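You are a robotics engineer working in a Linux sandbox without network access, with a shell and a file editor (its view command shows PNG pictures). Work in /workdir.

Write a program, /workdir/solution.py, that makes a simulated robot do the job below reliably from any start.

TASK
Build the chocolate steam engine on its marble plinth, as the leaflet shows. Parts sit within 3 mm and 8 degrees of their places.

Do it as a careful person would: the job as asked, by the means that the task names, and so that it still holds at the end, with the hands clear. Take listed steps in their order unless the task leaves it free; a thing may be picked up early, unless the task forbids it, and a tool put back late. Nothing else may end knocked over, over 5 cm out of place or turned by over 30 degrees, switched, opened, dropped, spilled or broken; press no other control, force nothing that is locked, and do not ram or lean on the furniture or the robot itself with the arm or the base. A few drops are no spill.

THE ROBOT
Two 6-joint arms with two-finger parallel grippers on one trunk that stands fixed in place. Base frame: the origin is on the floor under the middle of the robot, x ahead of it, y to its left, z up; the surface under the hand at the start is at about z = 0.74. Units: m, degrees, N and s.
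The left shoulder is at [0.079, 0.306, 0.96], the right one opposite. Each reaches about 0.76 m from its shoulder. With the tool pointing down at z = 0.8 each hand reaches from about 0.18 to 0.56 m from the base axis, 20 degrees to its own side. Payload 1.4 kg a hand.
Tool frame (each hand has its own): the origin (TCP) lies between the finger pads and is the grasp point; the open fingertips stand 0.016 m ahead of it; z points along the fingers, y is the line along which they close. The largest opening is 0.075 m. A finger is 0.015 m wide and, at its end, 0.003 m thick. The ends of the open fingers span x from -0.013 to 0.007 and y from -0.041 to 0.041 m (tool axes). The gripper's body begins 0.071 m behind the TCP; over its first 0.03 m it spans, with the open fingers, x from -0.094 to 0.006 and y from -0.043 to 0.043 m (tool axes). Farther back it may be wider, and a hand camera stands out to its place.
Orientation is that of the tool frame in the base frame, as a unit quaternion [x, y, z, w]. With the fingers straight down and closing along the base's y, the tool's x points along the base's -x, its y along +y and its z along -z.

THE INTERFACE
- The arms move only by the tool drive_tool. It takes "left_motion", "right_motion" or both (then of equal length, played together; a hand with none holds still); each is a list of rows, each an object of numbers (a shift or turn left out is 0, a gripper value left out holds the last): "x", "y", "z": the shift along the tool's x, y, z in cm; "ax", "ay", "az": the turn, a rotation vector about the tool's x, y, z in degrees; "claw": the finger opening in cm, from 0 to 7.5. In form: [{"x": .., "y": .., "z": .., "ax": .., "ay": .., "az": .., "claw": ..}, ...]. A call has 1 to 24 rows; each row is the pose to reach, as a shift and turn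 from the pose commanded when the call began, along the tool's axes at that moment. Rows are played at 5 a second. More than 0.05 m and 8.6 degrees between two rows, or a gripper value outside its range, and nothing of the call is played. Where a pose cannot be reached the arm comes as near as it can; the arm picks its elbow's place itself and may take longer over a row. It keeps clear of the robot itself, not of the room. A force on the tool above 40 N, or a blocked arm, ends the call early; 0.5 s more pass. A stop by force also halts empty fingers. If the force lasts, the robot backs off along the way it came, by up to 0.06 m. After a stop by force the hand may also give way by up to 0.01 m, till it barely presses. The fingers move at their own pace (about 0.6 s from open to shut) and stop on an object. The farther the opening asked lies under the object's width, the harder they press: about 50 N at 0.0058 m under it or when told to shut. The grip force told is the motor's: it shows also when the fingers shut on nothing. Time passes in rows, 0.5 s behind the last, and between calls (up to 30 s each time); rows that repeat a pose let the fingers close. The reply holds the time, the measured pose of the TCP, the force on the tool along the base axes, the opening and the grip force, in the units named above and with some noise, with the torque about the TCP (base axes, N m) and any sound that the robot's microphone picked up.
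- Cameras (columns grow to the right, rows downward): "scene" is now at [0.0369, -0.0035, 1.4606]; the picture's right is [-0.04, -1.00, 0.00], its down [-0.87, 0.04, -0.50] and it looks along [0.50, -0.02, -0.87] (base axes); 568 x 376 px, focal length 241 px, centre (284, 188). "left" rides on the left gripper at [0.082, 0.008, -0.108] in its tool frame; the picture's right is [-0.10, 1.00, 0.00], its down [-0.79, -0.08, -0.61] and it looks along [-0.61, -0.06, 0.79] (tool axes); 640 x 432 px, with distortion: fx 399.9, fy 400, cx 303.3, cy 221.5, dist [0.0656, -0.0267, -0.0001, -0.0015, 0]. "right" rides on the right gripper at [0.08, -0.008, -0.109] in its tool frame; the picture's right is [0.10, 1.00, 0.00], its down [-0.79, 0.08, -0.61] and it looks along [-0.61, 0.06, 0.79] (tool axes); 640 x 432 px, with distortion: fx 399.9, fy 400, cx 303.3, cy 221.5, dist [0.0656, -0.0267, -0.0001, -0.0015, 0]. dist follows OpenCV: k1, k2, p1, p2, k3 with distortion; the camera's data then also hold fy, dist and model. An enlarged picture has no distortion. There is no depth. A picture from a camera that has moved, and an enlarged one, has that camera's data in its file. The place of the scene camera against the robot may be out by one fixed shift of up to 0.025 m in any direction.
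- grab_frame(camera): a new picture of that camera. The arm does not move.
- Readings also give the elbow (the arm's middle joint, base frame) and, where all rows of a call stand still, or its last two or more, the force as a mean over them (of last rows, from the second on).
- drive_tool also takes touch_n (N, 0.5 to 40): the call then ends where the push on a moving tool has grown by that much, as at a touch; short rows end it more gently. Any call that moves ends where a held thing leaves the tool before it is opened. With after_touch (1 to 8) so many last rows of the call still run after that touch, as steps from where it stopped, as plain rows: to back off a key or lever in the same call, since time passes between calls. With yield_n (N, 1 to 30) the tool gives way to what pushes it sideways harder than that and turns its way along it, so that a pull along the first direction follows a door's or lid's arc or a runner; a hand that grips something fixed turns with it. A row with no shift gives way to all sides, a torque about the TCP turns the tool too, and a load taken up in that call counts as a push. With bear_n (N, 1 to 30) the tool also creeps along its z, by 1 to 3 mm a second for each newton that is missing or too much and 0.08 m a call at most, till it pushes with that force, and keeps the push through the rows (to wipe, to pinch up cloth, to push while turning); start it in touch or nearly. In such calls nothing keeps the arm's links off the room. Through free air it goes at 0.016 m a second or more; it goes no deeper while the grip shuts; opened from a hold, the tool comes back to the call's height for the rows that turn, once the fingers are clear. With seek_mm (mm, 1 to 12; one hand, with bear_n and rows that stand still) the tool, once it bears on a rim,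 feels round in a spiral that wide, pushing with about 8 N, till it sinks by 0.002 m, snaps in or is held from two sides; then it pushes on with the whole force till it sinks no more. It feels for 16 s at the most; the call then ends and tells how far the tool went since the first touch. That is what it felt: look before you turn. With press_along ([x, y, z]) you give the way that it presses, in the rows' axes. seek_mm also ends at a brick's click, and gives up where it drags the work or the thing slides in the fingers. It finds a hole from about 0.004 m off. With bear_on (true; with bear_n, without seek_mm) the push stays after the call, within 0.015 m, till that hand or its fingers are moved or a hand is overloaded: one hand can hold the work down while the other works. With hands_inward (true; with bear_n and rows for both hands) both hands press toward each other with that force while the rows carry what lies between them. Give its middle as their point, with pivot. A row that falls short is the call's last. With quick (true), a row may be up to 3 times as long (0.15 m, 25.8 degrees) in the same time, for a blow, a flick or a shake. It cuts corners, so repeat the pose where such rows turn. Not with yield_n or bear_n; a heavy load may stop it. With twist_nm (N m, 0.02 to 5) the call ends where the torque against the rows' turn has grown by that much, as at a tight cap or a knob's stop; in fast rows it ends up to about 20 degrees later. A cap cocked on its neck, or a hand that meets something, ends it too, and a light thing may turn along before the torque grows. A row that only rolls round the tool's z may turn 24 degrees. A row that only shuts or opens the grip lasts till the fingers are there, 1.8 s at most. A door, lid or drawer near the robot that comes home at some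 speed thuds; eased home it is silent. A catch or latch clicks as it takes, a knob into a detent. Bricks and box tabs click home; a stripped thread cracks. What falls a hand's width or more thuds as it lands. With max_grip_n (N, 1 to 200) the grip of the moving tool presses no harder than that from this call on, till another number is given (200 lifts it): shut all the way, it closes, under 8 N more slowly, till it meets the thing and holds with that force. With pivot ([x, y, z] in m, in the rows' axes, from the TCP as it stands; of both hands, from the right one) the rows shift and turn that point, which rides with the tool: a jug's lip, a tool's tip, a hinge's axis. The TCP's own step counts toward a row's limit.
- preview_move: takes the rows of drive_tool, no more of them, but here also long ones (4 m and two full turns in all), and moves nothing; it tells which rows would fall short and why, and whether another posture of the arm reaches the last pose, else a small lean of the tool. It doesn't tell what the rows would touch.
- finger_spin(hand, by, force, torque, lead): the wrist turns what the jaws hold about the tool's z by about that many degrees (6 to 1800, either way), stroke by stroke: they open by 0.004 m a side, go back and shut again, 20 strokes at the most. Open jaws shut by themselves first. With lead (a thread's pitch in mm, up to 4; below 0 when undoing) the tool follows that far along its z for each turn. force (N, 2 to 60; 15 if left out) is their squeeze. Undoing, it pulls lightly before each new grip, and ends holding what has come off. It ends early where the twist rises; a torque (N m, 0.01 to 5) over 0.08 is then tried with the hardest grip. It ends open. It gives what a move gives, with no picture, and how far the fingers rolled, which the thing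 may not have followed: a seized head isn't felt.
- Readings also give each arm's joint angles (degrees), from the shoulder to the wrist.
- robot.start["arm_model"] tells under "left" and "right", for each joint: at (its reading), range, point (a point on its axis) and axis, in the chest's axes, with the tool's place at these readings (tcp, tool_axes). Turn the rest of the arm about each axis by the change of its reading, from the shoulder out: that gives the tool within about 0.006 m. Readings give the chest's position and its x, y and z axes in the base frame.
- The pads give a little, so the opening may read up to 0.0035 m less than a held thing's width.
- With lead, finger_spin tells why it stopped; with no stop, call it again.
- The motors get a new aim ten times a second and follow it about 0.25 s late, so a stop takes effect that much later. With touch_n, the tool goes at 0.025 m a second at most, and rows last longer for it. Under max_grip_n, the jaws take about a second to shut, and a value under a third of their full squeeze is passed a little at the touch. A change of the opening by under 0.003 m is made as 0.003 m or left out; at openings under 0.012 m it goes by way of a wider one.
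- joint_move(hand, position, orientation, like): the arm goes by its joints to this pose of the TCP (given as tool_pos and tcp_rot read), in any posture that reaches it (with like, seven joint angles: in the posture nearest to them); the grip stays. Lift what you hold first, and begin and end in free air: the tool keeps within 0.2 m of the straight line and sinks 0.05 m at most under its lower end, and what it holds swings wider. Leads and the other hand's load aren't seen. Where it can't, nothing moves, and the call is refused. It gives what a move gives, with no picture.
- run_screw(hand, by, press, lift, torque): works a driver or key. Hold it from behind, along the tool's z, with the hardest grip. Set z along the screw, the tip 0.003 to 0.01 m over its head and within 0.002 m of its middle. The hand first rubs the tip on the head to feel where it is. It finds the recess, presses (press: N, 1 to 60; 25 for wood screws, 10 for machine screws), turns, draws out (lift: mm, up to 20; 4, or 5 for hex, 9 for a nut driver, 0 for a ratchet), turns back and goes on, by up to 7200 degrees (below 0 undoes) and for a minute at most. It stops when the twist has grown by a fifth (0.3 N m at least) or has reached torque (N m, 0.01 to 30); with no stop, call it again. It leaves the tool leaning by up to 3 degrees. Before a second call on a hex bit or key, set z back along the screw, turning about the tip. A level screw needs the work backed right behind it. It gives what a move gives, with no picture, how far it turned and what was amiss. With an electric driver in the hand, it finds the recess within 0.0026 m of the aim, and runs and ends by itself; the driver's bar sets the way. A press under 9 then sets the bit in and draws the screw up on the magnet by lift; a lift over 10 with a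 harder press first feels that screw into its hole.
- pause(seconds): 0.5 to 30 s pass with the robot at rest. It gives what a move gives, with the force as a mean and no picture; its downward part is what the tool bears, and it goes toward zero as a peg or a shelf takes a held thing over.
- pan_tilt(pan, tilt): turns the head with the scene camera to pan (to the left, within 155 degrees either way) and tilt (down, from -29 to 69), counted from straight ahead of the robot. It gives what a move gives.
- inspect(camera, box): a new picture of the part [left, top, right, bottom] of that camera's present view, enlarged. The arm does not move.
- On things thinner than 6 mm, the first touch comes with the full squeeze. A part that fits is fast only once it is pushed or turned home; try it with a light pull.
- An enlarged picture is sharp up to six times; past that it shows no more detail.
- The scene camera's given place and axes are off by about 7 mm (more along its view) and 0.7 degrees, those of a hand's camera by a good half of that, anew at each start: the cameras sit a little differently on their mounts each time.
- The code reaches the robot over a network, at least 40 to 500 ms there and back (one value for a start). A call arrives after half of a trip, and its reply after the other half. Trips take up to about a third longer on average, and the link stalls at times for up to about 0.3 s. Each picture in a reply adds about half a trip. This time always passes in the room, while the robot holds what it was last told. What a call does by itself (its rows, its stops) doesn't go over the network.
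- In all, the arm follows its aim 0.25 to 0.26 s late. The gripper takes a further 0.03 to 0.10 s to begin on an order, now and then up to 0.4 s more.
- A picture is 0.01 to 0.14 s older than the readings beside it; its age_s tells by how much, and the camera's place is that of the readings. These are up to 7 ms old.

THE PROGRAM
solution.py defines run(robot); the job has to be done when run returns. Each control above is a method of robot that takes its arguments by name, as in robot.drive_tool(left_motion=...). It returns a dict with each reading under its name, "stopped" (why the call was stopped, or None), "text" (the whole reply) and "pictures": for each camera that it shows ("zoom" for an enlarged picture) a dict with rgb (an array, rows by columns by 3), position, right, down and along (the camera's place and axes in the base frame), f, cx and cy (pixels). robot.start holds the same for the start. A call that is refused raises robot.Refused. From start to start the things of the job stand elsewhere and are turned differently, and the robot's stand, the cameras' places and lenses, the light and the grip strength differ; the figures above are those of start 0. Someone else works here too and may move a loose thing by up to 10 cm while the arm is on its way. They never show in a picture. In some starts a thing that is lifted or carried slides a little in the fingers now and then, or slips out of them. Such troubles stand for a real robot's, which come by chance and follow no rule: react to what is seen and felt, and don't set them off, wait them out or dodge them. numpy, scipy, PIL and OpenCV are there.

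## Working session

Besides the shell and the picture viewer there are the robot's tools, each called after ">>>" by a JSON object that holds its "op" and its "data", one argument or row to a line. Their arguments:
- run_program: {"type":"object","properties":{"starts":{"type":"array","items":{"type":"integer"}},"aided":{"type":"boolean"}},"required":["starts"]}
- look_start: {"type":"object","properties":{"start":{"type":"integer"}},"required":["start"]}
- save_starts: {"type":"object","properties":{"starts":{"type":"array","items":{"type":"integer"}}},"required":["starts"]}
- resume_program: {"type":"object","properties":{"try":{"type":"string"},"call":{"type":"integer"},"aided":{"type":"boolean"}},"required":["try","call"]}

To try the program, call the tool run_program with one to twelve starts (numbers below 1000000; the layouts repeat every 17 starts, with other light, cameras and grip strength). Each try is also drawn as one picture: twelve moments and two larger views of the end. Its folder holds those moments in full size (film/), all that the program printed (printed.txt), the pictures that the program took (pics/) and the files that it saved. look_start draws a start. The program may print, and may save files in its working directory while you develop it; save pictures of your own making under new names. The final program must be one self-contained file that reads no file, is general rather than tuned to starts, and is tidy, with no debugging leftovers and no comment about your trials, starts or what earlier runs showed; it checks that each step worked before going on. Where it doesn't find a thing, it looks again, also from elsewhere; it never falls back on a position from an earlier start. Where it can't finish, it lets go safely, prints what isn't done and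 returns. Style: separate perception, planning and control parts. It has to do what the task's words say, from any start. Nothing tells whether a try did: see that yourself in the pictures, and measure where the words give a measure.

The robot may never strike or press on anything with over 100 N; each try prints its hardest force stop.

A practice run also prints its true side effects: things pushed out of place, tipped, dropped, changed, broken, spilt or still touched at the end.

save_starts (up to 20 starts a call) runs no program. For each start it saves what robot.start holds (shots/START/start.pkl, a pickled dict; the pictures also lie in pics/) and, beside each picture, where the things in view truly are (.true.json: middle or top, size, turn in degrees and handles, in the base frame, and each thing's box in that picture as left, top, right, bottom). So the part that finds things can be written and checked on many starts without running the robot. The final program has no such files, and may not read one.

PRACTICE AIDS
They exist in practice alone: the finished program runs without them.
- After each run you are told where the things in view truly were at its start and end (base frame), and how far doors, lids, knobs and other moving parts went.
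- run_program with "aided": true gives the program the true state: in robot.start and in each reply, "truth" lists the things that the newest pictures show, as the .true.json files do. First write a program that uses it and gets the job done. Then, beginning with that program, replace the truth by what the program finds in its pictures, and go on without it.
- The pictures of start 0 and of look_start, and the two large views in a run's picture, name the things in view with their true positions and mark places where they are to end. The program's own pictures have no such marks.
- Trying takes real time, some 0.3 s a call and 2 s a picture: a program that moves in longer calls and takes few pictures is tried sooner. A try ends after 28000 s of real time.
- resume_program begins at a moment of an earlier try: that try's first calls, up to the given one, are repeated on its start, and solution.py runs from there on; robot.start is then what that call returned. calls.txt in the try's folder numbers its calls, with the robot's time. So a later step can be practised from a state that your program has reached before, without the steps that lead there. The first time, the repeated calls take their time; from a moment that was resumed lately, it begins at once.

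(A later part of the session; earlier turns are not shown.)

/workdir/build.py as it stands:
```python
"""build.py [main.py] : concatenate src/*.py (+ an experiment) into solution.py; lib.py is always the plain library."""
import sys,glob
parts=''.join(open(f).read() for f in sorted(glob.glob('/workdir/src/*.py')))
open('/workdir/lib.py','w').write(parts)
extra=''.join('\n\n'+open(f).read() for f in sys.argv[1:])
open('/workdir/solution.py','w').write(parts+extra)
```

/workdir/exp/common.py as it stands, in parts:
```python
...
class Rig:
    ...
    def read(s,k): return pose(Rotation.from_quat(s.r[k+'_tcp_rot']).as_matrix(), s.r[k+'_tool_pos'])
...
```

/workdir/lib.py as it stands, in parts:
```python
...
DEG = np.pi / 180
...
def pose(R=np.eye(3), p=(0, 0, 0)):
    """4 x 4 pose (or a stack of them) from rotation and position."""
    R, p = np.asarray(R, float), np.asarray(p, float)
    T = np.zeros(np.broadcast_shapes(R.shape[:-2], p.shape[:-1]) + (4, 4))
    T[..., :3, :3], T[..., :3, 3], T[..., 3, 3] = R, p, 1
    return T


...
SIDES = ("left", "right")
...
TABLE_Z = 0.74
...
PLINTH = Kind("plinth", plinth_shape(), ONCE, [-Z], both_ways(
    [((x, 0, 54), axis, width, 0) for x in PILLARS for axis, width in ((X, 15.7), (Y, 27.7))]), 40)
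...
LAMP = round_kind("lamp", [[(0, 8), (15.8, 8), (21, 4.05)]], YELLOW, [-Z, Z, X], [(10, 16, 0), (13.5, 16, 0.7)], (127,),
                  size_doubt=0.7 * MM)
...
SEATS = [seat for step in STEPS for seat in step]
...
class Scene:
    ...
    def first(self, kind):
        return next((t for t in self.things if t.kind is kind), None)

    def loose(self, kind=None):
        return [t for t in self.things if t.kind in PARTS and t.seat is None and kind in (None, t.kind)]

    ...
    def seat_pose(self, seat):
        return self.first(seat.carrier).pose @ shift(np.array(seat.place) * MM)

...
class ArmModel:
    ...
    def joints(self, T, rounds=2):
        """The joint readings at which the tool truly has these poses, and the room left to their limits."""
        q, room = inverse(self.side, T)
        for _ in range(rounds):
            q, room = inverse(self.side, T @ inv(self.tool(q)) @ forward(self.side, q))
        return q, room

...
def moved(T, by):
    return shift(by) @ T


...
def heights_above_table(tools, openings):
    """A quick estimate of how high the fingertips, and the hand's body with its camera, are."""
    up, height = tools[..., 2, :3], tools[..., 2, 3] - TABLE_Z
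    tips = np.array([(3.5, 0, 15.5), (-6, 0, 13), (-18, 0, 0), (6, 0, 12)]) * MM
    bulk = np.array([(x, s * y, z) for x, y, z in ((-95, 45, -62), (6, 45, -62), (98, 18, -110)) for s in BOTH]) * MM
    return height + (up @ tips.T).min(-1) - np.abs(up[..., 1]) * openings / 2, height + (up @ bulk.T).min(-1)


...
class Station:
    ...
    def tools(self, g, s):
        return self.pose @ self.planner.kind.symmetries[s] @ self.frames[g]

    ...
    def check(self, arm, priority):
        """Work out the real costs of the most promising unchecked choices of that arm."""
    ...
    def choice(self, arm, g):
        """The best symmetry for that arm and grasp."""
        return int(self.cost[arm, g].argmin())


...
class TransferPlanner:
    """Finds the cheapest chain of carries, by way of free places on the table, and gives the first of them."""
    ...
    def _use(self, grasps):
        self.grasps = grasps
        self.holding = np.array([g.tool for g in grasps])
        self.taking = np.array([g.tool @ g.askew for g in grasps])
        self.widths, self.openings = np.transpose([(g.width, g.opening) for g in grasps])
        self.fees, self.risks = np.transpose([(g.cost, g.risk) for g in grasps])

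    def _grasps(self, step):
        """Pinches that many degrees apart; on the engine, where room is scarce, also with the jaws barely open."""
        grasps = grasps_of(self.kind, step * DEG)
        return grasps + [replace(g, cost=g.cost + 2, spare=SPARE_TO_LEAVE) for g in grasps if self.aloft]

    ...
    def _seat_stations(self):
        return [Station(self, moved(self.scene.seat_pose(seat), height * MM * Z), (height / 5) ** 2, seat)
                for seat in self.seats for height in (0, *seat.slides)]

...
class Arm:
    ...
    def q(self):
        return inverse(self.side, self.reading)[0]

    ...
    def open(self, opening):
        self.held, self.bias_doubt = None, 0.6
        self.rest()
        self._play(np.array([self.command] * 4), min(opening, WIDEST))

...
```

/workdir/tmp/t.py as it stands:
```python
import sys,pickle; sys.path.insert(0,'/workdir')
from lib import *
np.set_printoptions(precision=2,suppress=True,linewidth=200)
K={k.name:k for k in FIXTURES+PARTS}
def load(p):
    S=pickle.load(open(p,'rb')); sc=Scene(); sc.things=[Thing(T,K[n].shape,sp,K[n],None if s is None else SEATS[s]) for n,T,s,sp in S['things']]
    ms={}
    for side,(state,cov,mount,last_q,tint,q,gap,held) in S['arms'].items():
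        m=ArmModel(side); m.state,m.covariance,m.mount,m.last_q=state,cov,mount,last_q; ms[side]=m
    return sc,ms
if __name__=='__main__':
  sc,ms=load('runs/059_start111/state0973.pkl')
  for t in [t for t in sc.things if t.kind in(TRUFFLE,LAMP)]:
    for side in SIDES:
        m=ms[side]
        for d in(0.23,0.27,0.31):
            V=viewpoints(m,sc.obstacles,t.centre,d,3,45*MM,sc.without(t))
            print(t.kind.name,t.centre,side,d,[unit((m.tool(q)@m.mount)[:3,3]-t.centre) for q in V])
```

```bash
cd /workdir && cat src/60_grasping.py
```

```text
# ======================================================================================
# Planning: grasps, and chains of them from where a part lies to its seat
# ======================================================================================

HOVER, LIFT, MOST_DROP, ROLLING_ROOM = 45 * MM, 35 * MM, 6 * MM, 210 * MM
SPARE_TO_TAKE, SPARE_TO_LEAVE = 10 * MM, 5 * MM
WIDEST, PAD = 75 * MM, 8 * MM * Z
JAW_STEP, JAW_LEAD, MOST_SQUEEZE = 3 * MM, 1.35 * MM, 2.2 * MM
PAD_DEPTHS = (13, 0.6), (9, 0.2), (4, 0.0), (-2, 0.0)  # where the pads press, in mm ahead of the TCP, and the cost
REGRASP_COST, FAILURE_COST, BLIND_COST = 4.0, 3.0, 3.5
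TO_CAMERA = nominal_mount("left")[:3, 3] * (1, 0, 1)
LINE_OF_SIGHT = np.column_stack([np.linspace(0.2, 0.85, 14)[:, None] * TO_CAMERA, np.zeros(14)])


def clearance(poses, balls, bodies, far, table=True):
    """For each pose, the least distance (at most far) of the balls that ride on it from the bodies and the table."""
    points = apply(poses, balls[:, :3])
    room = np.minimum(points[..., 2] - TABLE_Z - balls[:, 3] if table else np.full(points.shape[:-1], far), far)
    limit = np.broadcast_to(far + balls[:, 3], room.shape).ravel()
    flat = points.reshape(-1, 3)
    low, high = flat.min(0) - limit.max(), flat.max(0) + limit.max()
    for body in bodies:
        corners = body.corners
        if (corners.max(0) > low).all() and (corners.min(0) < high).all():
            distance = body.shape.distance(apply(inv(body.pose), flat), limit)
            room = np.minimum(room, distance.reshape(room.shape) - balls[:, 3])
    return room.min(-1)


def part_balls(shape):
    points = shape.surface_points(max(5 * MM, shape.radius / 9))
    return np.column_stack([points, np.zeros(len(points))])


def way_out(tools):
    """The direction in which open fingers come to a part and leave it."""
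    return unit(Z - tools[..., :3, 2])


def moved(T, by):
    return shift(by) @ T


def drawn_back(tools, distance):
    return moved(tools, distance * way_out(tools))


@dataclass(eq=False)
class Grasp:
    """The tool's pose in the part's frame; risk is the cost of its coming off if that pose is missed.

    askew is how the part turns, in the tool frame, as the fingers close.
    """
    tool: np.ndarray
    width: float
    cost: float = 0.0
    risk: float = 0.0
    askew: np.ndarray = field(default_factory=lambda: np.eye(4))
    spare: float = SPARE_TO_TAKE

    @property
    def opening(self):
        """The jaws shut in steps; from this opening one of them ends just far enough into a soft part to hold it."""
        return min(self.width + JAW_LEAD + JAW_STEP * round((self.spare - JAW_LEAD) / JAW_STEP), WIDEST)


def overlap(shape, point, axis, width, tools):
    """By how much each of these tool poses may be missed before a pad is off the face that it is to press."""
    ways = turns_about(Y, 24)[:, :3, 2].T
    pad = np.array([(x, 0, z) for z, *ends in FINGER[:5, :3] for x in ends]) * MM
    margins = []
    for side in BOTH:
        contact = point + side * axis * width / 2
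        apart = {p: np.maximum(p.low - contact, contact - p.high).max(initial=0) for p in shape.pieces}
        pieces = [p for p in apart if apart[p] < min(apart.values()) + 8 * MM]
        heights = [side * (piece.corners - contact) @ axis for piece in pieces]
        face = np.vstack([piece.corners[height > -0.7 * MM] for piece, height in zip(pieces, heights)])
        margins.append((pad @ ways).max(0) - (apply(inv(tools), face) @ ways).min(1))
    return np.min(margins, (0, 2))


@functools.cache
def grasps_of(kind, step):
    """All ways, step apart, to pinch a part so that only the pads touch it."""
    grasps = []
    for point, axis, width, cost in kind.pinches:
        point, width, across = np.array(point) * MM, width * MM, unit(np.cross(axis, Z if abs(axis[2]) < 0.7 else Y))
        square = np.stack([across, axis, np.cross(across, axis)], 1)
        around = rot(np.arange(0, 2 * np.pi - 1e-6, step)[:, None] * axis) @ square
        for depth, shallow in PAD_DEPTHS:
            tools = pose(around, point) @ shift(np.array([0.3 * (13 - depth) - 1, 0, -depth]) * MM)
            tools = tools[clearance(tools, hand_balls(width), [Body(np.eye(4), kind.shape)], 1 * MM, False) > -0.8 * MM]
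            if len(tools):
                risks = 3 * np.maximum(1 - overlap(kind.shape, point, axis, width, tools) / (12 * MM), 0) ** 2
                grasps += [Grasp(tool, width, cost + shallow, risk) for tool, risk in zip(tools, risks)]
    return grasps


def heights_above_table(tools, openings):
    """A quick estimate of how high the fingertips, and the hand's body with its camera, are."""
    up, height = tools[..., 2, :3], tools[..., 2, 3] - TABLE_Z
    tips = np.array([(3.5, 0, 15.5), (-6, 0, 13), (-18, 0, 0), (6, 0, 12)]) * MM
    bulk = np.array([(x, s * y, z) for x, y, z in ((-95, 45, -62), (6, 45, -62), (98, 18, -110)) for s in BOTH]) * MM
    return height + (up @ tips.T).min(-1) - np.abs(up[..., 1]) * openings / 2, height + (up @ bulk.T).min(-1)


def stakes(T):
    """How much more a failed grasp counts where the part might be pushed out of reach."""
    out = min(np.linalg.norm((T[:3, 3] - base)[:2]) for base in ARM_BASE.values())
    return np.interp(out, (0.56, 0.68), (1, 6))


def hazard(risks, bulk_heights, room):
    """What may spoil the taking of a part: little overlap, the camera close to the table, the arm at its limits."""
    return risks + 1.5 * np.maximum(1 - bulk_heights / (12 * MM), 0) ** 2 + np.maximum(1 - room / (10 * DEG), 0) ** 2


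def reaching_grasps(T, kind, models, most=400):
    """For a part at the edge of reach: the best pinches in fine steps, which may also come at it askew."""
    grasps = grasps_of(kind, 3 * DEG)
    turns = np.array([(a, 0, b) for a in range(-30, 31, 10) for b in range(-30, 31, 10) if np.hypot(a, b) < 33]) * DEG
    askew, angles = shift(PAD) @ pose(rot(turns)) @ shift(-PAD), np.linalg.norm(turns, axis=1)
    square = T @ kind.symmetries[:, None] @ np.array([g.tool for g in grasps])
    outward = np.max([square[..., :3, 2] @ unit((T[:3, 3] - base) * (1, 1, 0)) for base in ARM_BASE.values()], 0)
    s, g = np.nonzero((square[..., 2, 2] < -0.1) & (outward > 0.3))
    tools = square[s, g, None] @ askew
    widths, costs, risks = np.array([(grasp.width, grasp.cost, grasp.risk) for grasp in grasps]).T[..., None]
    spares, risks = SPARE_TO_TAKE + 0.7 * np.minimum(widths, 40 * MM) * angles, risks + (angles / (25 * DEG)) ** 2
    tips, bulk = heights_above_table(tools, (widths + spares)[g])
    k, a = np.nonzero((tips > 1 * MM) & (bulk > 1 * MM))
    room = np.max([m.joints(tools[k, a], 1)[1] for m in models], 0)
    best = np.full(spares.shape, np.inf)
    np.minimum.at(best, (g[k], a), np.where(room > 2 * DEG, hazard(risks[g[k], a], bulk[k, a], room), np.inf))
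    chosen = np.argsort(stakes(T) * best + costs, axis=None)[:min(most, np.isfinite(best).sum())]
    return [Grasp(grasps[k].tool, grasps[k].width, grasps[k].cost, risks[k, a], askew[a], spares[k, a])
            for k, a in zip(*np.unravel_index(chosen, best.shape))]


def crowding(room, wanted, least):
    return np.where(room > least, ((wanted - room) / (2.5 * MM)) ** 2, np.inf)


class Station:
    """A pose at which the part is taken or left, with the cost of each arm, grasp and symmetry there.

    The costs begin as low estimates; check works out the real ones of those that matter.
    """

    def __init__(self, planner, T, fee=0.0, seat=None, source=False):
        self.planner, self.pose, self.fee, self.seat, self.source = planner, T, fee, seat, source
        self.frames = planner.taking if source else planner.holding
        self.openings = planner.openings if source else planner.widths + SPARE_TO_LEAVE
        self.least_height = -0.5 * MM if source or seat else -MOST_DROP
        self.cost = np.full((len(SIDES), len(self.frames), len(planner.kind.symmetries)), np.inf, np.float32)
        self.checked = np.zeros(self.cost.shape, bool)
        g, s = np.nonzero(self.frames[:, :3, 2] @ (T @ planner.kind.symmetries)[:, 2, :3].T < -0.15)
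        high = np.minimum(*heights_above_table(self.tools(g, s), self.openings[g])) > self.least_height - 1 * MM
        g, s = g[high], s[high]
        tools = self.tools(g, s)
        for arm, model in enumerate(planner.models):
            q, room = inverse(model.side, moved(tools, -model.state[model.SHIFT]))
            fine = (room > -8 * DEG) & (np.abs(q[:, 4]) < 75 * DEG)
            self.cost[arm, g[fine], s[fine]] = 0.9 * self.posture_costs(g, tools, q, room + 8 * DEG)[fine]
        self.best, self.batch = self.cost.min(-1), 12

    def tools(self, g, s):
        return self.pose @ self.planner.kind.symmetries[s] @ self.frames[g]

    def posture_costs(self, g, tools, q, room):
        """Upright hands with room at all joints work best; over a seat the camera should see well what matters."""
        tilt = np.arccos(np.clip(-tools[:, 2, 2], -1, 1))
        cost = (tilt / (45 * DEG)) ** 2 + (q[:, 4] / (55 * DEG)) ** 4 + 2 * np.maximum(1 - room / (15 * DEG), 0) ** 2
        if self.source:
            bulk = heights_above_table(tools, self.openings[g])[1]
            return cost + stakes(self.pose) * hazard(self.planner.risks[g], bulk, room)
        if self.seat:
            low_camera = np.maximum(self.seat.steep - tools[:, 2, :3] @ unit(TO_CAMERA), 0)
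            uncentred = np.cross(tools[:, :3, 1], self.pose[:3, :3] @ self.seat.tight)
            return cost + 15 * low_camera ** 2 + 8 * np.sum(uncentred ** 2, 1)
        return cost

    def check(self, arm, priority):
        """Work out the real costs of the most promising unchecked choices of that arm."""
        order = np.where(self.checked[arm], np.inf, self.cost[arm] + priority[:, None])
        self.batch = min(2 * self.batch, 200)
        chosen = np.argsort(order, axis=None)[:self.batch]
        g, s = np.unravel_index(chosen[np.isfinite(order.ravel()[chosen])], order.shape)
        self.cost[arm, g, s] = np.maximum(self.real_costs(arm, g, self.tools(g, s)), self.cost[arm, g, s])
        self.checked[arm, g, s], self.best = True, self.cost.min(-1)

    def real_costs(self, arm, g, tools):
        """What it costs that arm to come to these tool poses with these grasps, and to go away again."""
        planner, way = self.planner, way_out(tools)
        sweep = np.stack([moved(tools, by) for by in (0 * way, 0.2 * HOVER * way, 0.5 * HOVER * way, HOVER * way,
                                                      0.4 * LIFT * Z, LIFT * Z)])
        q, room = planner.models[arm].joints(sweep[[0, 3, 5]], 1)
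        cost = self.posture_costs(g, tools, q[0], room.min(0)) + FAILURE_COST * planner.failures_near(arm, tools) ** 2
        sight = clearance(tools, LINE_OF_SIGHT, planner.obstacles, 6 * MM, False)
        cost += BLIND_COST * np.minimum(1 - sight / (6 * MM), 1)
        if self.seat:
            cost += np.maximum((STEADY_ELBOW - q[..., 2].min(0)) / (4.5 * DEG), 0) ** 2
        cost[(room.min(0) < 2 * DEG) | (np.abs(q[..., 4]).max(0) > 70 * DEG)] = np.inf
        sizes = np.round(np.column_stack([planner.widths[g], self.openings[g]]), 3)
        for width, opening in np.unique(sizes[np.isfinite(cost)], axis=0):
            these = np.flatnonzero((sizes == (width, opening)).all(1))
            shut, apart = hand_balls(width), hand_balls(opening)
            for poses, balls, bodies, wanted, least in (
                    (sweep[:1], apart, planner.boards, 3 * MM, self.least_height),
                    (sweep[[0, 4, 5]], shut, planner.obstacles, 5 * MM, planner.least_room),
                    (sweep[:4], apart, [Body(self.pose, planner.kind.shape)], 1.5 * MM, -0.6 * MM),
                    (sweep[:4], apart, planner.obstacles, 3 * MM, -2.5 * MM if self.seat else 0)):
                these = these[np.isfinite(cost[these])]
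                if len(these):
                    room = clearance(poses[:, these], balls, bodies, wanted, bodies is planner.boards).min(0)
                    cost[these] += crowding(room, wanted, least)
        return cost

    def choice(self, arm, g):
        """The best symmetry for that arm and grasp."""
        return int(self.cost[arm, g].argmin())


@dataclass(eq=False)
class Transfer:
    """One carry of a part: the arm, its grasp, the tool's pose to take it, and the part's pose where it is left."""
    side: str
    grasp: Grasp
    symmetry: np.ndarray
    goal: np.ndarray
    seat: Seat
    cost: float
    taking_cost: float

    def taking(self, thing):
        return thing.pose @ self.symmetry @ self.grasp.tool @ self.grasp.askew

    def grip(self, thing, tool):
        """The part's pose in the tool frame once the fingers, closing at that pose, have squared and centred it."""
        planned = self.symmetry @ self.grasp.tool
        found = inv(tool) @ thing.pose @ planned
        squared = shift(PAD) @ pose(turn_between(found[:3, 1], Y)) @ shift(-PAD) @ found
        return moved(squared, -squared[1, 3] * Y) @ inv(planned)


class TransferPlanner:
    """Finds the cheapest chain of carries, by way of free places on the table, and gives the first of them."""

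    def __init__(self, scene, models, thing, seats, failures=(), favoured=None, regrasps=0):
        self.scene, self.models, self.thing, self.kind, self.seats = scene, models, thing, thing.kind, seats
        self.boards = scene.boards
        self.obstacles = [t for t in scene.without(thing) if t.kind is not BOARD] + scene.bounds
        self.failures, self.regrasp_cost, self.least_room = failures, REGRASP_COST * (1 + regrasps), -0.3 * MM
        self.arm_fee = np.array([[0.0 if favoured in (None, side) else 0.4] for side in SIDES])
        corners, self.aloft = thing.corners, thing in scene.things and is_aloft(thing)
        self.sunk = max((floor_height(corners, self.boards) - corners[:, 2]).max(), 0) * Z

    def failures_near(self, arm, tools):
        """How often this arm has failed at nearly each of these poses."""
        gaps = [pose_gap(tools, T) for side, T in self.failures if side == SIDES[arm]]
        return sum((distance < 8 * MM) & (angle < 20 * DEG) for distance, angle in gaps)

    def _use(self, grasps):
        self.grasps = grasps
        self.holding = np.array([g.tool for g in grasps])
        self.taking = np.array([g.tool @ g.askew for g in grasps])
        self.widths, self.openings = np.transpose([(g.width, g.opening) for g in grasps])
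        self.fees, self.risks = np.transpose([(g.cost, g.risk) for g in grasps])

    def _grasps(self, step):
        """Pinches that many degrees apart; on the engine, where room is scarce, also with the jaws barely open."""
        grasps = grasps_of(self.kind, step * DEG)
        return grasps + [replace(g, cost=g.cost + 2, spare=SPARE_TO_LEAVE) for g in grasps if self.aloft]

    def _source(self):
        return Station(self, moved(self.thing.pose, self.sunk), source=True)

    def _seat_stations(self):
        return [Station(self, moved(self.scene.seat_pose(seat), height * MM * Z), (height / 5) ** 2, seat)
                for seat in self.seats for height in (0, *seat.slides)]

    def _table_stations(self, rests):
        """For each pose of rest and each region of the table, the place farthest from other things and the edge."""
        balls = part_balls(self.kind.shape)
        boards, others = self.boards, self.obstacles
        x, y = np.meshgrid(np.linspace(0.29, 0.62, 12), np.linspace(-0.5, 0.5, 36))
        places = np.stack([x, y, 0 * x + TABLE_Z], -1).reshape(6, 6, 3, 4, 3).swapaxes(1, 2).reshape(18, 24, 3)
        places[..., 2] = floor_height(places, boards)
        stations = []
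        for rest in rests:
            poses = moved(rest, places)
            outline = apply(poses, self.kind.shape.centre + 1.3 * (balls[::3, :3] - self.kind.shape.centre))
            flat = (floor_height(outline, boards) == places[..., 2:]).all(-1) & (outline[..., 0].min(-1) > 0.23)
            room = np.zeros(flat.shape)
            room[flat] = clearance(poses[flat], balls[::3], others, 50 * MM, False)
            fees = 2 * (1 - room / (50 * MM)) ** 2 + 0.5 * (places[..., 2] > TABLE_Z) + 2 * (rest[2, 2] < 0.9)
            fees += 1.5 * np.maximum((ROLLING_ROOM - places[..., 0] + NEAREST) / (130 * MM), 0) ** 2
            fees[room < 15 * MM] = np.inf
            stations += [Station(self, poses[region, k], fees[region, k] + self.regrasp_cost)
                         for region, k in enumerate(fees.argmin(1)) if np.isfinite(fees[region, k])]
        return stations

    def _cheapest(self, start, stations, direct):
        """The cheapest chain by the present costs, as (station, arm, grasp, cost of the rest of the chain by grasp)."""
        best = np.array([station.best for station in stations])
        fees = np.array([station.fee for station in stations])[:, None, None]
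        final = np.array([direct or station.seat is not None for station in stations])
        leaving = [np.where(final[:, None, None], best + fees, np.inf)]
        for _ in range(0 if final.all() else 3):
            onward = (best + self.fees + self.risks + leaving[-1].min(0)).min((1, 2), keepdims=True)
            leaving.append(best + fees + np.where(final[:, None, None], 0, onward))
        chain, here, taking = [], None, start + self.arm_fee
        for options in reversed(leaving):
            total = taking + self.fees + options
            k, arm, g = np.unravel_index(total.argmin(), total.shape)
            chain.append((here, stations[k], arm, g, total[k, arm, g], (self.fees + options[k])[arm],
                          (self.fees + taking)[arm]))
            here, taking = stations[k], best[k] + self.risks
            if final[k]:
                break
        return chain

    def _solve(self, source, start, stations, direct=False, most=np.inf):
        """The first carry of the cheapest chain, which ends at a seat or, if direct, at any of the stations."""
        for _ in range(300):
            chain = self._cheapest(source.best if source else start, stations, direct)
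            if not chain[0][4] < most:
                return None
            unchecked = [(station, arm, priority) for origin, goal, arm, g, _, after, before in chain
                         for station, priority in ((origin or source, after), (goal, before))
                         if station and not station.checked[arm, g, station.choice(arm, g)]]
            if not unchecked:
                _, goal, arm, g, cost = chain[0][:5]
                symmetries = self.kind.symmetries
                return Transfer(SIDES[arm], self.grasps[g], symmetries[source.choice(arm, g) if source else 0],
                                goal.pose @ symmetries[goal.choice(arm, g)], goal.seat, float(cost),
                                float(source.best[arm, g]) if source else 0.0)
            for station, arm, priority in unchecked:
                station.check(arm, priority)
        return None

    def allows(self, transfer):
        """Whether the part, as it lies now, can still be taken as that carry has it."""
        self._use([transfer.grasp])
        tool = moved(transfer.taking(self.thing), self.sunk)
        return self._source().real_costs(SIDES.index(transfer.side), [0], tool[None])[0] < transfer.cost + 1

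    def plan(self, in_hand=None):
        """The first carry, or None. in_hand is the (side, grasp) that already holds the part.

        A part that has no seat yet, or is in the hand and has no way to one, is to be left on the table.
        """
        self.least_room = -1.5 * MM if in_hand else -0.3 * MM
        rests = list(self.kind.rests(self.kind.downs, 30 * DEG))
        stages = [(15, [], REGRASP_COST + 2), (15, rests[:1], 12), (5, rests[:1], 40), (15, rests, np.inf)]
        plans = []
        for step, rests, good_enough in stages if self.seats else stages[-1:]:
            grasps = self._grasps(step)
            if in_hand:
                grasps = [in_hand[1]] + grasps
            elif good_enough > 12 and stakes(self.thing.pose) > 1:
                grasps = grasps + reaching_grasps(moved(self.thing.pose, self.sunk), self.kind, self.models)
            self._use(grasps)
            source = None if in_hand else self._source()
            start = np.full((len(SIDES), len(grasps)), np.inf)
            if in_hand:
                start[SIDES.index(in_hand[0]), 0] = 0
            stations = self._seat_stations() + (self._table_stations(np.concatenate(rests)) if rests else [])
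            plans += filter(None, [self._solve(source, start, stations, direct=not self.seats)])
            if plans and min(p.cost for p in plans) < good_enough:
                break
        if in_hand and not plans:
            return self._solve(None, start, stations, direct=True)
        return min(plans, key=lambda p: p.cost, default=None)

    def seating_cost(self, most):
        """The cost, but no more than most, of putting the part into its seat with the best of all grasps."""
        self._use(grasps_of(self.kind, 15 * DEG))
        transfer = self._solve(None, np.zeros((len(SIDES), len(self.grasps))), self._seat_stations(), most=most)
        return transfer.cost if transfer else most

    def plan_slide(self, poses, fees):
        """The best way to take hold of the thing and slide it to one of these poses, or None."""
        self._use(self._grasps(15))
        return self._solve(self._source(), None, [Station(self, T, fee) for T, fee in zip(poses, fees)], direct=True)

    def plan_shift(self, by):
        """The best way to take hold of a seated part and shift it a little, if may be along the fingers' closing."""
        self._use(self._grasps(5))
        seat = replace(self.thing.seat, tight=0.6 * unit(by) @ self.thing.pose[:3, :3])
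        return self._solve(self._source(), None, [Station(self, moved(self.thing.pose, by), seat=seat)], most=15)
```

```bash
cd /workdir && cat src/62_paths.py src/64_sliding.py
```

```text
# ======================================================================================
# Planning: free ways for an arm, and places to look from
# ======================================================================================

def parked(side):
    """Joint angles at which the hand is high over its shoulder, out of the other's way and the scene camera's."""
    return np.array([38 if side == "left" else -38, -30, 90, 80, 0, 0]) * DEG


def joint_line(vias, step=1.5 * DEG):
    parts = [np.linspace(a, b, int(np.abs(b - a).max() / step) + 2)[1:] for a, b in zip(vias, vias[1:])]
    return np.vstack([vias[0]] + parts)


def free_way(model, start, goal, balls, obstacles, margin):
    """Joint readings from start to goal, as low as keeps the balls on the tool that margin clear; None if none does.

    Near both ends the way may be as close to things as the ends themselves are.
    """
    ends = model.tool(np.array([start, goal]))
    at_ends = np.minimum(clearance(ends, balls, obstacles, margin), margin) - 1 * MM
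    radial = unit((ends[:, :3, 3] - ARM_BASE[model.side]) * (1, 1, 0))
    best, best_slack = None, -margin / 2
    for level, inward in itertools.product(TABLE_Z + np.array([0, 90, 130, 170, 220, 280]) * MM, (0, 0.06, 0.14)):
        raised = moved(ends, np.maximum(level - ends[:, 2, 3:], 0) * Z - inward * radial)
        vias = within_limits(model.joints(raised, 1)[0], 3 * DEG) if level > TABLE_Z or inward else []
        way = joint_line([start, *vias, goal])
        tools = model.tool(way)
        from_ends = np.linalg.norm(tools[:, None, :3, 3] - ends[:, :3, 3], axis=-1)
        needed = np.minimum((at_ends + 0.2 * from_ends).min(1), margin)
        slack = (clearance(tools, balls, obstacles, margin) - needed).min()
        if slack >= 0:
            return way
        if slack > best_slack:
            best, best_slack = way, slack
    return best


def clear_above(model, tool, balls, obstacles):
    """Joint readings that put the tool just high enough over that pose to be well clear, or as high as it reaches."""
    raised = moved(tool, (LIFT + np.arange(5)[:, None] * 12 * MM) * Z)
    q, room = model.joints(raised)
    reached = max(np.cumprod(room > 3 * DEG).sum(), 1)
    return q[clearance(raised[:reached], balls, obstacles, 20 * MM).argmax()]


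def way_down(tool, balls, obstacles, lowest, margin=7 * MM):
    """The sideways offset that leaves most room to come down to that far over a tool pose.

    Also gives the height below which the way straight down is narrow.
    """
    heights = np.arange(lowest, LIFT + 50 * MM, 3 * MM)
    offsets = np.vstack([0 * X] + [reach * MM * turns_about(Z, 8)[:, :3, 0] for reach in (2, 4, 6)])
    lacking = margin - clearance(moved(tool, offsets[:, None] + heights[:, None] * Z), balls, obstacles, margin)
    best = (np.sum(lacking ** 2, 1) + 0.3 * np.sum(offsets ** 2, 1)).argmin()
    return offsets[best], max(heights[lacking[0] > 0.5 * MM], default=0) + 3 * MM


def parting_gap(tool, width, obstacles):
    """The opening at which to leave a part of that width: as wide as the fingers have room for."""
    sweep = drawn_back(tool, np.linspace(0, HOVER, 6)[:, None])
    spares = SPARE_TO_LEAVE + np.array([0, 2, 4, 6, 9, 12]) * MM
    rooms = [clearance(sweep, hand_balls(width + spare), obstacles, 10 * MM).min() for spare in spares]
    return width + spares[np.argmax(np.minimum(rooms, spares / 2 - 0.5 * MM))]


def hand_turns(heading, tilt, roll):
    """Orientations of a tool that leans by tilt from pointing down, toward that heading, and is rolled about itself."""
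    return rot(heading * Z) @ rot((np.pi / 2 - tilt) * Y) @ rot(roll * X) @ TOOL_AT_ZERO


def viewpoints(model, obstacles, target, distance, count, margin, blockers=()):
    """Joint readings at which the hand camera has the target above the fingers and not behind the blockers.

    They are as unlike each other, and the readings of the last look, as may be; where room is scarce, farther off.
    """
    outward = np.arctan2(*(target - ARM_BASE[model.side])[1::-1])
    grid = np.meshgrid(np.arange(-45, 46, 15), np.arange(-15, 61, 15), np.arange(-105, 106, 15), (0, 40 * MM))
    swing, tilt, roll, farther = np.reshape(grid, (4, -1, 1))
    aims = apply(model.mount, (distance + farther) * unit([0, -0.25, 1]))
    tools = pose(hand_turns(outward + swing * DEG, tilt * DEG, roll * DEG), target) @ shift(-aims)
    q, room = model.joints(tools, 1)
    sights = unit((tools @ model.mount)[:, :3, 3] - target)
    fine = np.flatnonzero((room > 10 * DEG) & (np.abs(q[:, 4]) < 50 * DEG) & (sights[:, 2] > 0.35))
    if len(fine):
        fine = fine[clearance(tools[fine], hand_balls(WIDEST)[::3], obstacles, margin) >= margin - 1e-9]
    if not len(fine):
        return viewpoints(model, obstacles, target, distance + 0.08, count, margin, blockers) if distance < 0.32 else []
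    q, sights = q[fine], sights[fine]
    lines = shift(target + np.linspace(15 * MM, 120 * MM, 12)[:, None, None] * sights)
    worth = 2 * sights[:, 2] - 3 * (clearance(lines, np.zeros((1, 4)), blockers, 4 * MM, False).min(0) < 3 * MM)
    worth -= 0.1 * np.abs(q[:, 4:]).sum(1) + farther[fine, 0] / (60 * MM)
    last_sight = unit((model.tool(model.last_q) @ model.mount)[:3, 3] - target)
    traits, chosen = np.hstack([q, 3 * sights]), [np.r_[model.last_q, 3 * last_sight]]
    for _ in range(count):
        novelty = np.linalg.norm(traits[:, None] - chosen, axis=-1).min(1)
        chosen.append(traits[np.argmax(np.minimum(novelty, 2.5) + worth)])
    return [trait[:6] for trait in chosen[1:]]


# ======================================================================================
# Planning: sliding things to where the arms can work on them
# ======================================================================================

STROKE, FINGERTIP = 45 * MM, np.array([2, 0, 15]) * MM
SITE_SHIFT, SITE_TURN, OVERSHOOT = 33 * MM, 21 * DEG, 1.3
EASY_SEATING, HOPELESS_SEATING = 4.0, 25.0


def stays_clear(thing, goals, others):
    """For each goal, whether the thing can slide there without meeting the others."""
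    ways = np.array([blend(thing.pose, goal, np.linspace(0, 1, 7)) for goal in goals])
    room = clearance(moved(ways, 4 * MM * Z), part_balls(thing.shape), others, 3 * MM, False)
    return room.min(1) > room[:, 0] - 0.5 * MM


def is_precarious(thing, transfer):
    """Whether a low part lies so far out that taking it in this way might well push it out of reach."""
    return transfer.taking_cost > 7 and stakes(thing.pose) > 3 and thing.corners[:, 2].max() < TABLE_Z + 42 * MM


def dragging_stroke(model, thing, others):
    """The tool pose at which the shut fingertips bear on a far part, and the shift that draws it in; or None."""
    outward = unit((thing.centre - ARM_BASE[model.side]) * (1, 1, 0))
    pulls = -STROKE * rot(np.array([0, 20, -20, 40, -40, 60, -60])[:, None] * DEG * Z) @ outward
    pull = pulls[stays_clear(thing, moved(thing.pose, pulls), others).argmax()]
    beyond, tilt, roll = np.reshape(np.meshgrid(np.linspace(-0.8, 0.4, 13), np.arange(30, 81, 5) * DEG,
                                                np.arange(-90, 91, 30) * DEG), (3, -1, 1))
    spots = thing.centre + beyond * ((thing.corners - thing.centre) @ outward).max() * outward
    tools = pose(hand_turns(np.arctan2(outward[1], outward[0]), tilt, roll), spots) @ shift(-FINGERTIP)
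    lifts, balls = np.arange(thing.shape.radius, -10 * MM, -1 * MM)[:, None] * Z, hand_balls(0)
    touches = clearance(moved(tools, lifts[:, None]), balls[balls[:, 2] > 0], [thing], 1 * MM, False) < 0
    tools = moved(tools, lifts[touches.argmax(0)])
    sweep = moved(tools, np.array([0 * Z, 15 * MM * Z, pull / 2, pull])[:, None])
    room = model.joints(sweep, 1)[1].min(0)
    clear = clearance(sweep, balls, others, 10 * MM).min(0)
    tips_only = touches.any(0) & (clearance(tools, balls, [thing], 1 * MM, False) > -1.5 * MM)
    fine = tips_only & (room > 1 * DEG) & (clear > 1 * MM)
    worth = 3 * beyond[:, 0] - tilt[:, 0] + clear / (10 * MM) + np.minimum(room / (8 * DEG), 1)
    return (tools[np.where(fine, worth, -np.inf).argmax()], pull) if fine.any() else None


def awkwardness(scene, models, T, seats):
    """For each of these seats, how much harder than is easy it would be to fill with the plinth at that pose."""
    site, costs = Scene(), []
    site.things = [t.at(T) if t.kind is PLINTH else t for t in scene.things if t.kind in FIXTURES]
    for seat in SEATS:
        part = Thing(site.seat_pose(seat), seat.kind.shape, None, seat.kind, seat)
        if seat in seats:
            costs.append(TransferPlanner(site, models, part, [seat]).seating_cost(HOPELESS_SEATING))
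        site.things.append(part)
    return np.maximum(np.array(costs) - EASY_SEATING, 0)


def better_site(scene, models):
    """A slide of the bare plinth, by a little, that makes the engine much easier to build; None if there is none."""
    plinth = scene.first(PLINTH)
    present = awkwardness(scene, models, plinth.pose, SEATS)
    if present.sum() < 8:
        return None
    shifts = np.vstack([0 * X, SITE_SHIFT * turns_about(Z, 8)[2:7, :3, 0]])
    turns = pose(rot(np.array([0, -SITE_TURN, SITE_TURN])[:, None] * Z))
    poses = moved(plinth.pose @ turns, shifts[:, None]).reshape(-1, 4, 4)[1:]
    farther = [blend(plinth.pose, T, 1.1) for T in poses]
    poses = poses[stays_clear(plinth, farther, scene.without(plinth) + scene.bounds)]
    worst = [SEATS[k] for k in np.argsort(-present)[:4]]
    poses = sorted(poses, key=lambda T: awkwardness(scene, models, T, worst).sum())[:4]
    fees = [awkwardness(scene, models, T, SEATS).sum() for T in poses]
    transfer = TransferPlanner(scene, models, plinth, []).plan_slide(poses, fees) if poses else None
    return transfer if transfer and transfer.cost < present.sum() - 3 else None
```

```bash
cd /workdir && python3 build.py >/dev/null; sed -n '/^LAMP/,/^[A-Z_]* = Kind/p' src/40_catalogue.py | head -20; grep -n "LAMP\|STEADY_ELBOW" src/*.py | cut -c1-170; grep -E "SITE|PLAN lamp" runs/0*_start{16,33,50,101}/log.txt 2>/dev/null | cut -c1-190 | tail -22
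```

```text
LAMP = round_kind("lamp", [[(0, 8), (15.8, 8), (21, 4.05)]], YELLOW, [-Z, Z, X], [(10, 16, 0), (13.5, 16, 0.7)], (127,),
                  size_doubt=0.7 * MM)
TRUFFLE = round_kind("truffle", [[(0, 8.3), (2, 9.9), (15.5, 9.9), (21, 7.6), (22.7, 5.5), (24, 2.4)]], DARK, [-Z, X],
                     [(12, 20, 0), (16, 20, 0.3)], (113, 141, 180), grip_n=1, size_doubt=0.6 * MM)


CLOSE_PLAY = 1.2, 1.2, 0.3


@dataclass(eq=False)
class Seat:
    """Where a part goes on its carrier, and how far above that it first meets what guides it.

    slides are heights from which it may go home by itself where the fingers have no room; play is its room along each
    axis; tight is an axis along which the fingers should centre it; steep is the sine of the least angle at which the
    hand camera should look down on it.
    """
    kind: Kind
    carrier: Kind
    place: tuple
src/20_kinematics.py:16:STEADY_ELBOW = 36 * DEG  # any straighter, and fine moves get jerky
src/40_catalogue.py:198:LAMP = round_kind("lamp", [[(0, 8), (15.8, 8), (21, 4.05)]], YELLOW, [-Z, Z, X], [(10, 16, 0), (13.5, 16, 0.7)], (127,),
src/40_catalogue.py:229:         [Seat(LAMP, FOOTPLATE, (-89.6, 0, 8.9), 9.1, (4, 7))]
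src/60_grasping.py:203:            cost += np.maximum((STEADY_ELBOW - q[..., 2].min(0)) / (4.5 * DEG), 0) ** 2
runs/020_start16/log.txt:[  48] SITE left cost 3.2 w28 [-36. 0.] -23 30s
runs/021_start16/log.txt:[  48] SITE left cost 8.6 w28 [-23.3 23.3] -21 27s
runs/021_start16/log.txt:[ 495] PLAN lamp (367,-295,740) 1^ yaw-0 -> r cost 15.0/2 w16 seat7 (610,4,837) 50v yaw-104 from (360,-301,763) 49v yaw-134 2s
runs/021_start16/log.txt:[ 516] PLAN lamp in hand -> r cost 9.8/0 w16 seat7 (610,3,837) 54v yaw-103 1s
runs/030_start33/log.txt:[  49] SITE left cost 12.3 w28 [-23.3 23.3] -21 45s
runs/030_start33/log.txt:[ 500] PLAN lamp (354,-301,740) 1^ yaw-0 -> r cost 18.5/2 w16 seat7 (607,-5,837) 50v yaw-104 from (347,-307,762) 49v yaw-134 3s
runs/030_start33/log.txt:[ 526] PLAN lamp in hand -> r cost 13.3/0 w16 seat7 (607,-7,836) 51v yaw-105 3s
runs/029_start50/log.txt:[  48] SITE left cost 12.3 w28 [-23.3 23.3] -21 51s
runs/029_start50/log.txt:[ 500] PLAN lamp (364,-305,740) 1^ yaw-0 -> r cost 16.6/2 w16 seat7 (613,-7,837) 50v yaw-104 from (357,-311,763) 50v yaw-134 3s
runs/029_start50/log.txt:[ 520] PLAN lamp in hand -> r cost 12.4/0 w16 seat7 (613,-8,837) 54v yaw-104 2s
```

```bash
cd /workdir && cat > tmp/u.py <<'E'
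import sys; __name__='x'; exec(open('tmp/t.py').read())
sc,ms=load('runs/060_start118/state0538.pkl'); models=[ms[s] for s in SIDES]
P=sc.first(PLINTH); print(P.pose[:3,3],np.arctan2(P.pose[1,0],P.pose[0,0])/DEG)
lamp=sc.loose(LAMP)[0]; seat=[s for s in SEATS if s.kind is LAMP][0]
print(sc.seat_pose(seat)[:3,3], [m.state[m.SHIFT]*1e3 for m in models])
pl=TransferPlanner(sc,models,lamp,[seat])
pl._use(pl._grasps(5))
st=pl._seat_stations()
for s in st:
    for arm in (0,1):
        while (np.isfinite(s.cost[arm])&~s.checked[arm]).any(): s.check(arm,np.zeros(len(pl.grasps)))
    b=s.best
    for arm in (0,1):
        o=np.argsort(b[arm])[:14]
        for g in o:
            if np.isfinite(b[arm,g]):
                T=s.tools(np.array([g]),np.array([s.choice(arm,g)])); q,room=models[arm].joints(T)
                G=pl.grasps[g]; tips,bulk=heights_above_table(moved(G.tool,TABLE_Z*Z)[None],np.array([G.opening]))
                print(s.pose[2,3].round(3),SIDES[arm],g,round(float(b[arm,g]),1),'fee',G.cost,round(G.risk,1),'tilt',round(np.arccos(-T[0,2,2])/DEG),'x_up',T[0,2,0].round(2),'q',(q[0]/DEG).round(),'tips',(tips*1e3).round(1),(bulk*1e3).round(1))
E
python3 -c "exec(open('tmp/u.py').read())"
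```

```text
[0.52 0.07 0.74] 152.27226966286398
[0.6  0.03 0.81] [array([-4.39,  5.68, -1.37]), array([9.  , 2.95, 0.92])]
0.811 right 336 11.2 fee 1.2999999999999998 0.8 tilt 60 x_up 0.86 q [ 15.  82.  33.  43.  56. 114.] tips [3.5] [-32.1]
0.811 right 22 20.8 fee 0.6 0.8 tilt 70 x_up -0.94 q [ 17.  73.  43.  27.  63. -52.] tips [5.6] [-39.1]
0.811 right 310 20.9 fee 1.2999999999999998 0.8 tilt 70 x_up -0.94 q [ 17.  72.  43.  28.  63. -52.] tips [9.1] [-35.6]
0.811 right 21 23.4 fee 0.6 0.9 tilt 75 x_up -0.96 q [ 18.  60.  79. -22.  54. -24.] tips [5.4] [-51.9]
0.811 right 309 23.5 fee 1.2999999999999998 0.9 tilt 75 x_up -0.96 q [ 18.  60.  79. -21.  54. -24.] tips [8.9] [-48.4]
0.811 right 23 23.7 fee 0.6 0.6 tilt 65 x_up -0.9 q [ 18.  76.  33.  39.  59. -56.] tips [5.9] [-25.9]
0.811 right 311 24.9 fee 1.2999999999999998 0.8 tilt 65 x_up -0.9 q [ 18.  75.  33.  40.  59. -56.] tips [9.4] [-22.4]
0.811 right 308 26.1 fee 1.2999999999999998 0.9 tilt 80 x_up -0.98 q [ 17.  62.  81. -34.  56. -17.] tips [8.7] [-60.7]
0.811 right 20 26.3 fee 0.6 0.7 tilt 80 x_up -0.98 q [ 17.  62.  81. -34.  56. -17.] tips [5.2] [-64.2]
0.815 right 48 11.2 fee 0.6 0.7 tilt 60 x_up 0.86 q [ 14.  82.  33.  43.  56. 114.] tips [0.] [-35.6]
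0.815 right 336 11.3 fee 1.2999999999999998 0.8 tilt 60 x_up 0.86 q [ 14.  82.  33.  43.  56. 114.] tips [3.5] [-32.1]
0.815 right 22 20.8 fee 0.6 0.8 tilt 70 x_up -0.94 q [ 17.  72.  43.  28.  63. -52.] tips [5.6] [-39.1]
0.815 right 310 20.9 fee 1.2999999999999998 0.8 tilt 70 x_up -0.94 q [ 17.  72.  43.  28.  63. -52.] tips [9.1] [-35.6]
0.815 right 21 23.5 fee 0.6 0.9 tilt 75 x_up -0.96 q [ 18.  60.  79. -21.  54. -24.] tips [5.4] [-51.9]
0.815 right 309 23.5 fee 1.2999999999999998 0.9 tilt 75 x_up -0.96 q [ 18.  59.  79. -21.  54. -24.] tips [8.9] [-48.4]
0.815 right 23 25.0 fee 0.6 0.6 tilt 65 x_up -0.9 q [ 18.  75.  33.  40.  59. -56.] tips [5.9] [-25.9]
0.815 right 20 26.1 fee 0.6 0.7 tilt 80 x_up -0.98 q [ 17.  61.  81. -34.  56. -17.] tips [5.2] [-64.2]
0.815 right 308 26.2 fee 1.2999999999999998 0.9 tilt 80 x_up -0.98 q [ 17.  61.  81. -33.  56. -17.] tips [8.7] [-60.7]
0.815 right 311 26.6 fee 1.2999999999999998 0.8 tilt 65 x_up -0.9 q [ 18.  75.  32.  41.  59. -56.] tips [9.4] [-22.4]
0.818 right 48 11.3 fee 0.6 0.7 tilt 60 x_up 0.86 q [ 14.  82.  33.  43.  56. 114.] tips [0.] [-35.6]
0.818 right 336 11.4 fee 1.2999999999999998 0.8 tilt 60 x_up 0.86 q [ 14.  81.  33.  44.  56. 114.] tips [3.5] [-32.1]
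0.818 right 311 19.9 fee 1.2999999999999998 0.8 tilt 65 x_up -0.9 q [ 20.  58.  69.   3.  48. -34.] tips [9.4] [-22.4]
0.818 right 22 20.9 fee 0.6 0.8 tilt 70 x_up -0.94 q [ 17.  72.  43.  28.  63. -52.] tips [5.6] [-39.1]
0.818 right 310 21.0 fee 1.2999999999999998 0.8 tilt 70 x_up -0.94 q [ 17.  72.  42.  29.  63. -52.] tips [9.1] [-35.6]
0.818 right 21 23.5 fee 0.6 0.9 tilt 75 x_up -0.96 q [ 18.  59.  79. -21.  54. -24.] tips [5.4] [-51.9]
0.818 right 309 23.6 fee 1.2999999999999998 0.9 tilt 75 x_up -0.96 q [ 18.  59.  79. -20.  54. -24.] tips [8.9] [-48.4]
0.818 right 20 26.1 fee 0.6 0.7 tilt 80 x_up -0.98 q [ 17.  61.  81. -34.  56. -17.] tips [5.2] [-64.2]
0.818 right 308 26.2 fee 1.2999999999999998 0.9 tilt 80 x_up -0.98 q [ 17.  61.  81. -33.  56. -17.] tips [8.7] [-60.7]
0.818 right 23 26.3 fee 0.6 0.6 tilt 65 x_up -0.9 q [ 18.  75.  32.  41.  59. -56.] tips [5.9] [-25.9]
```

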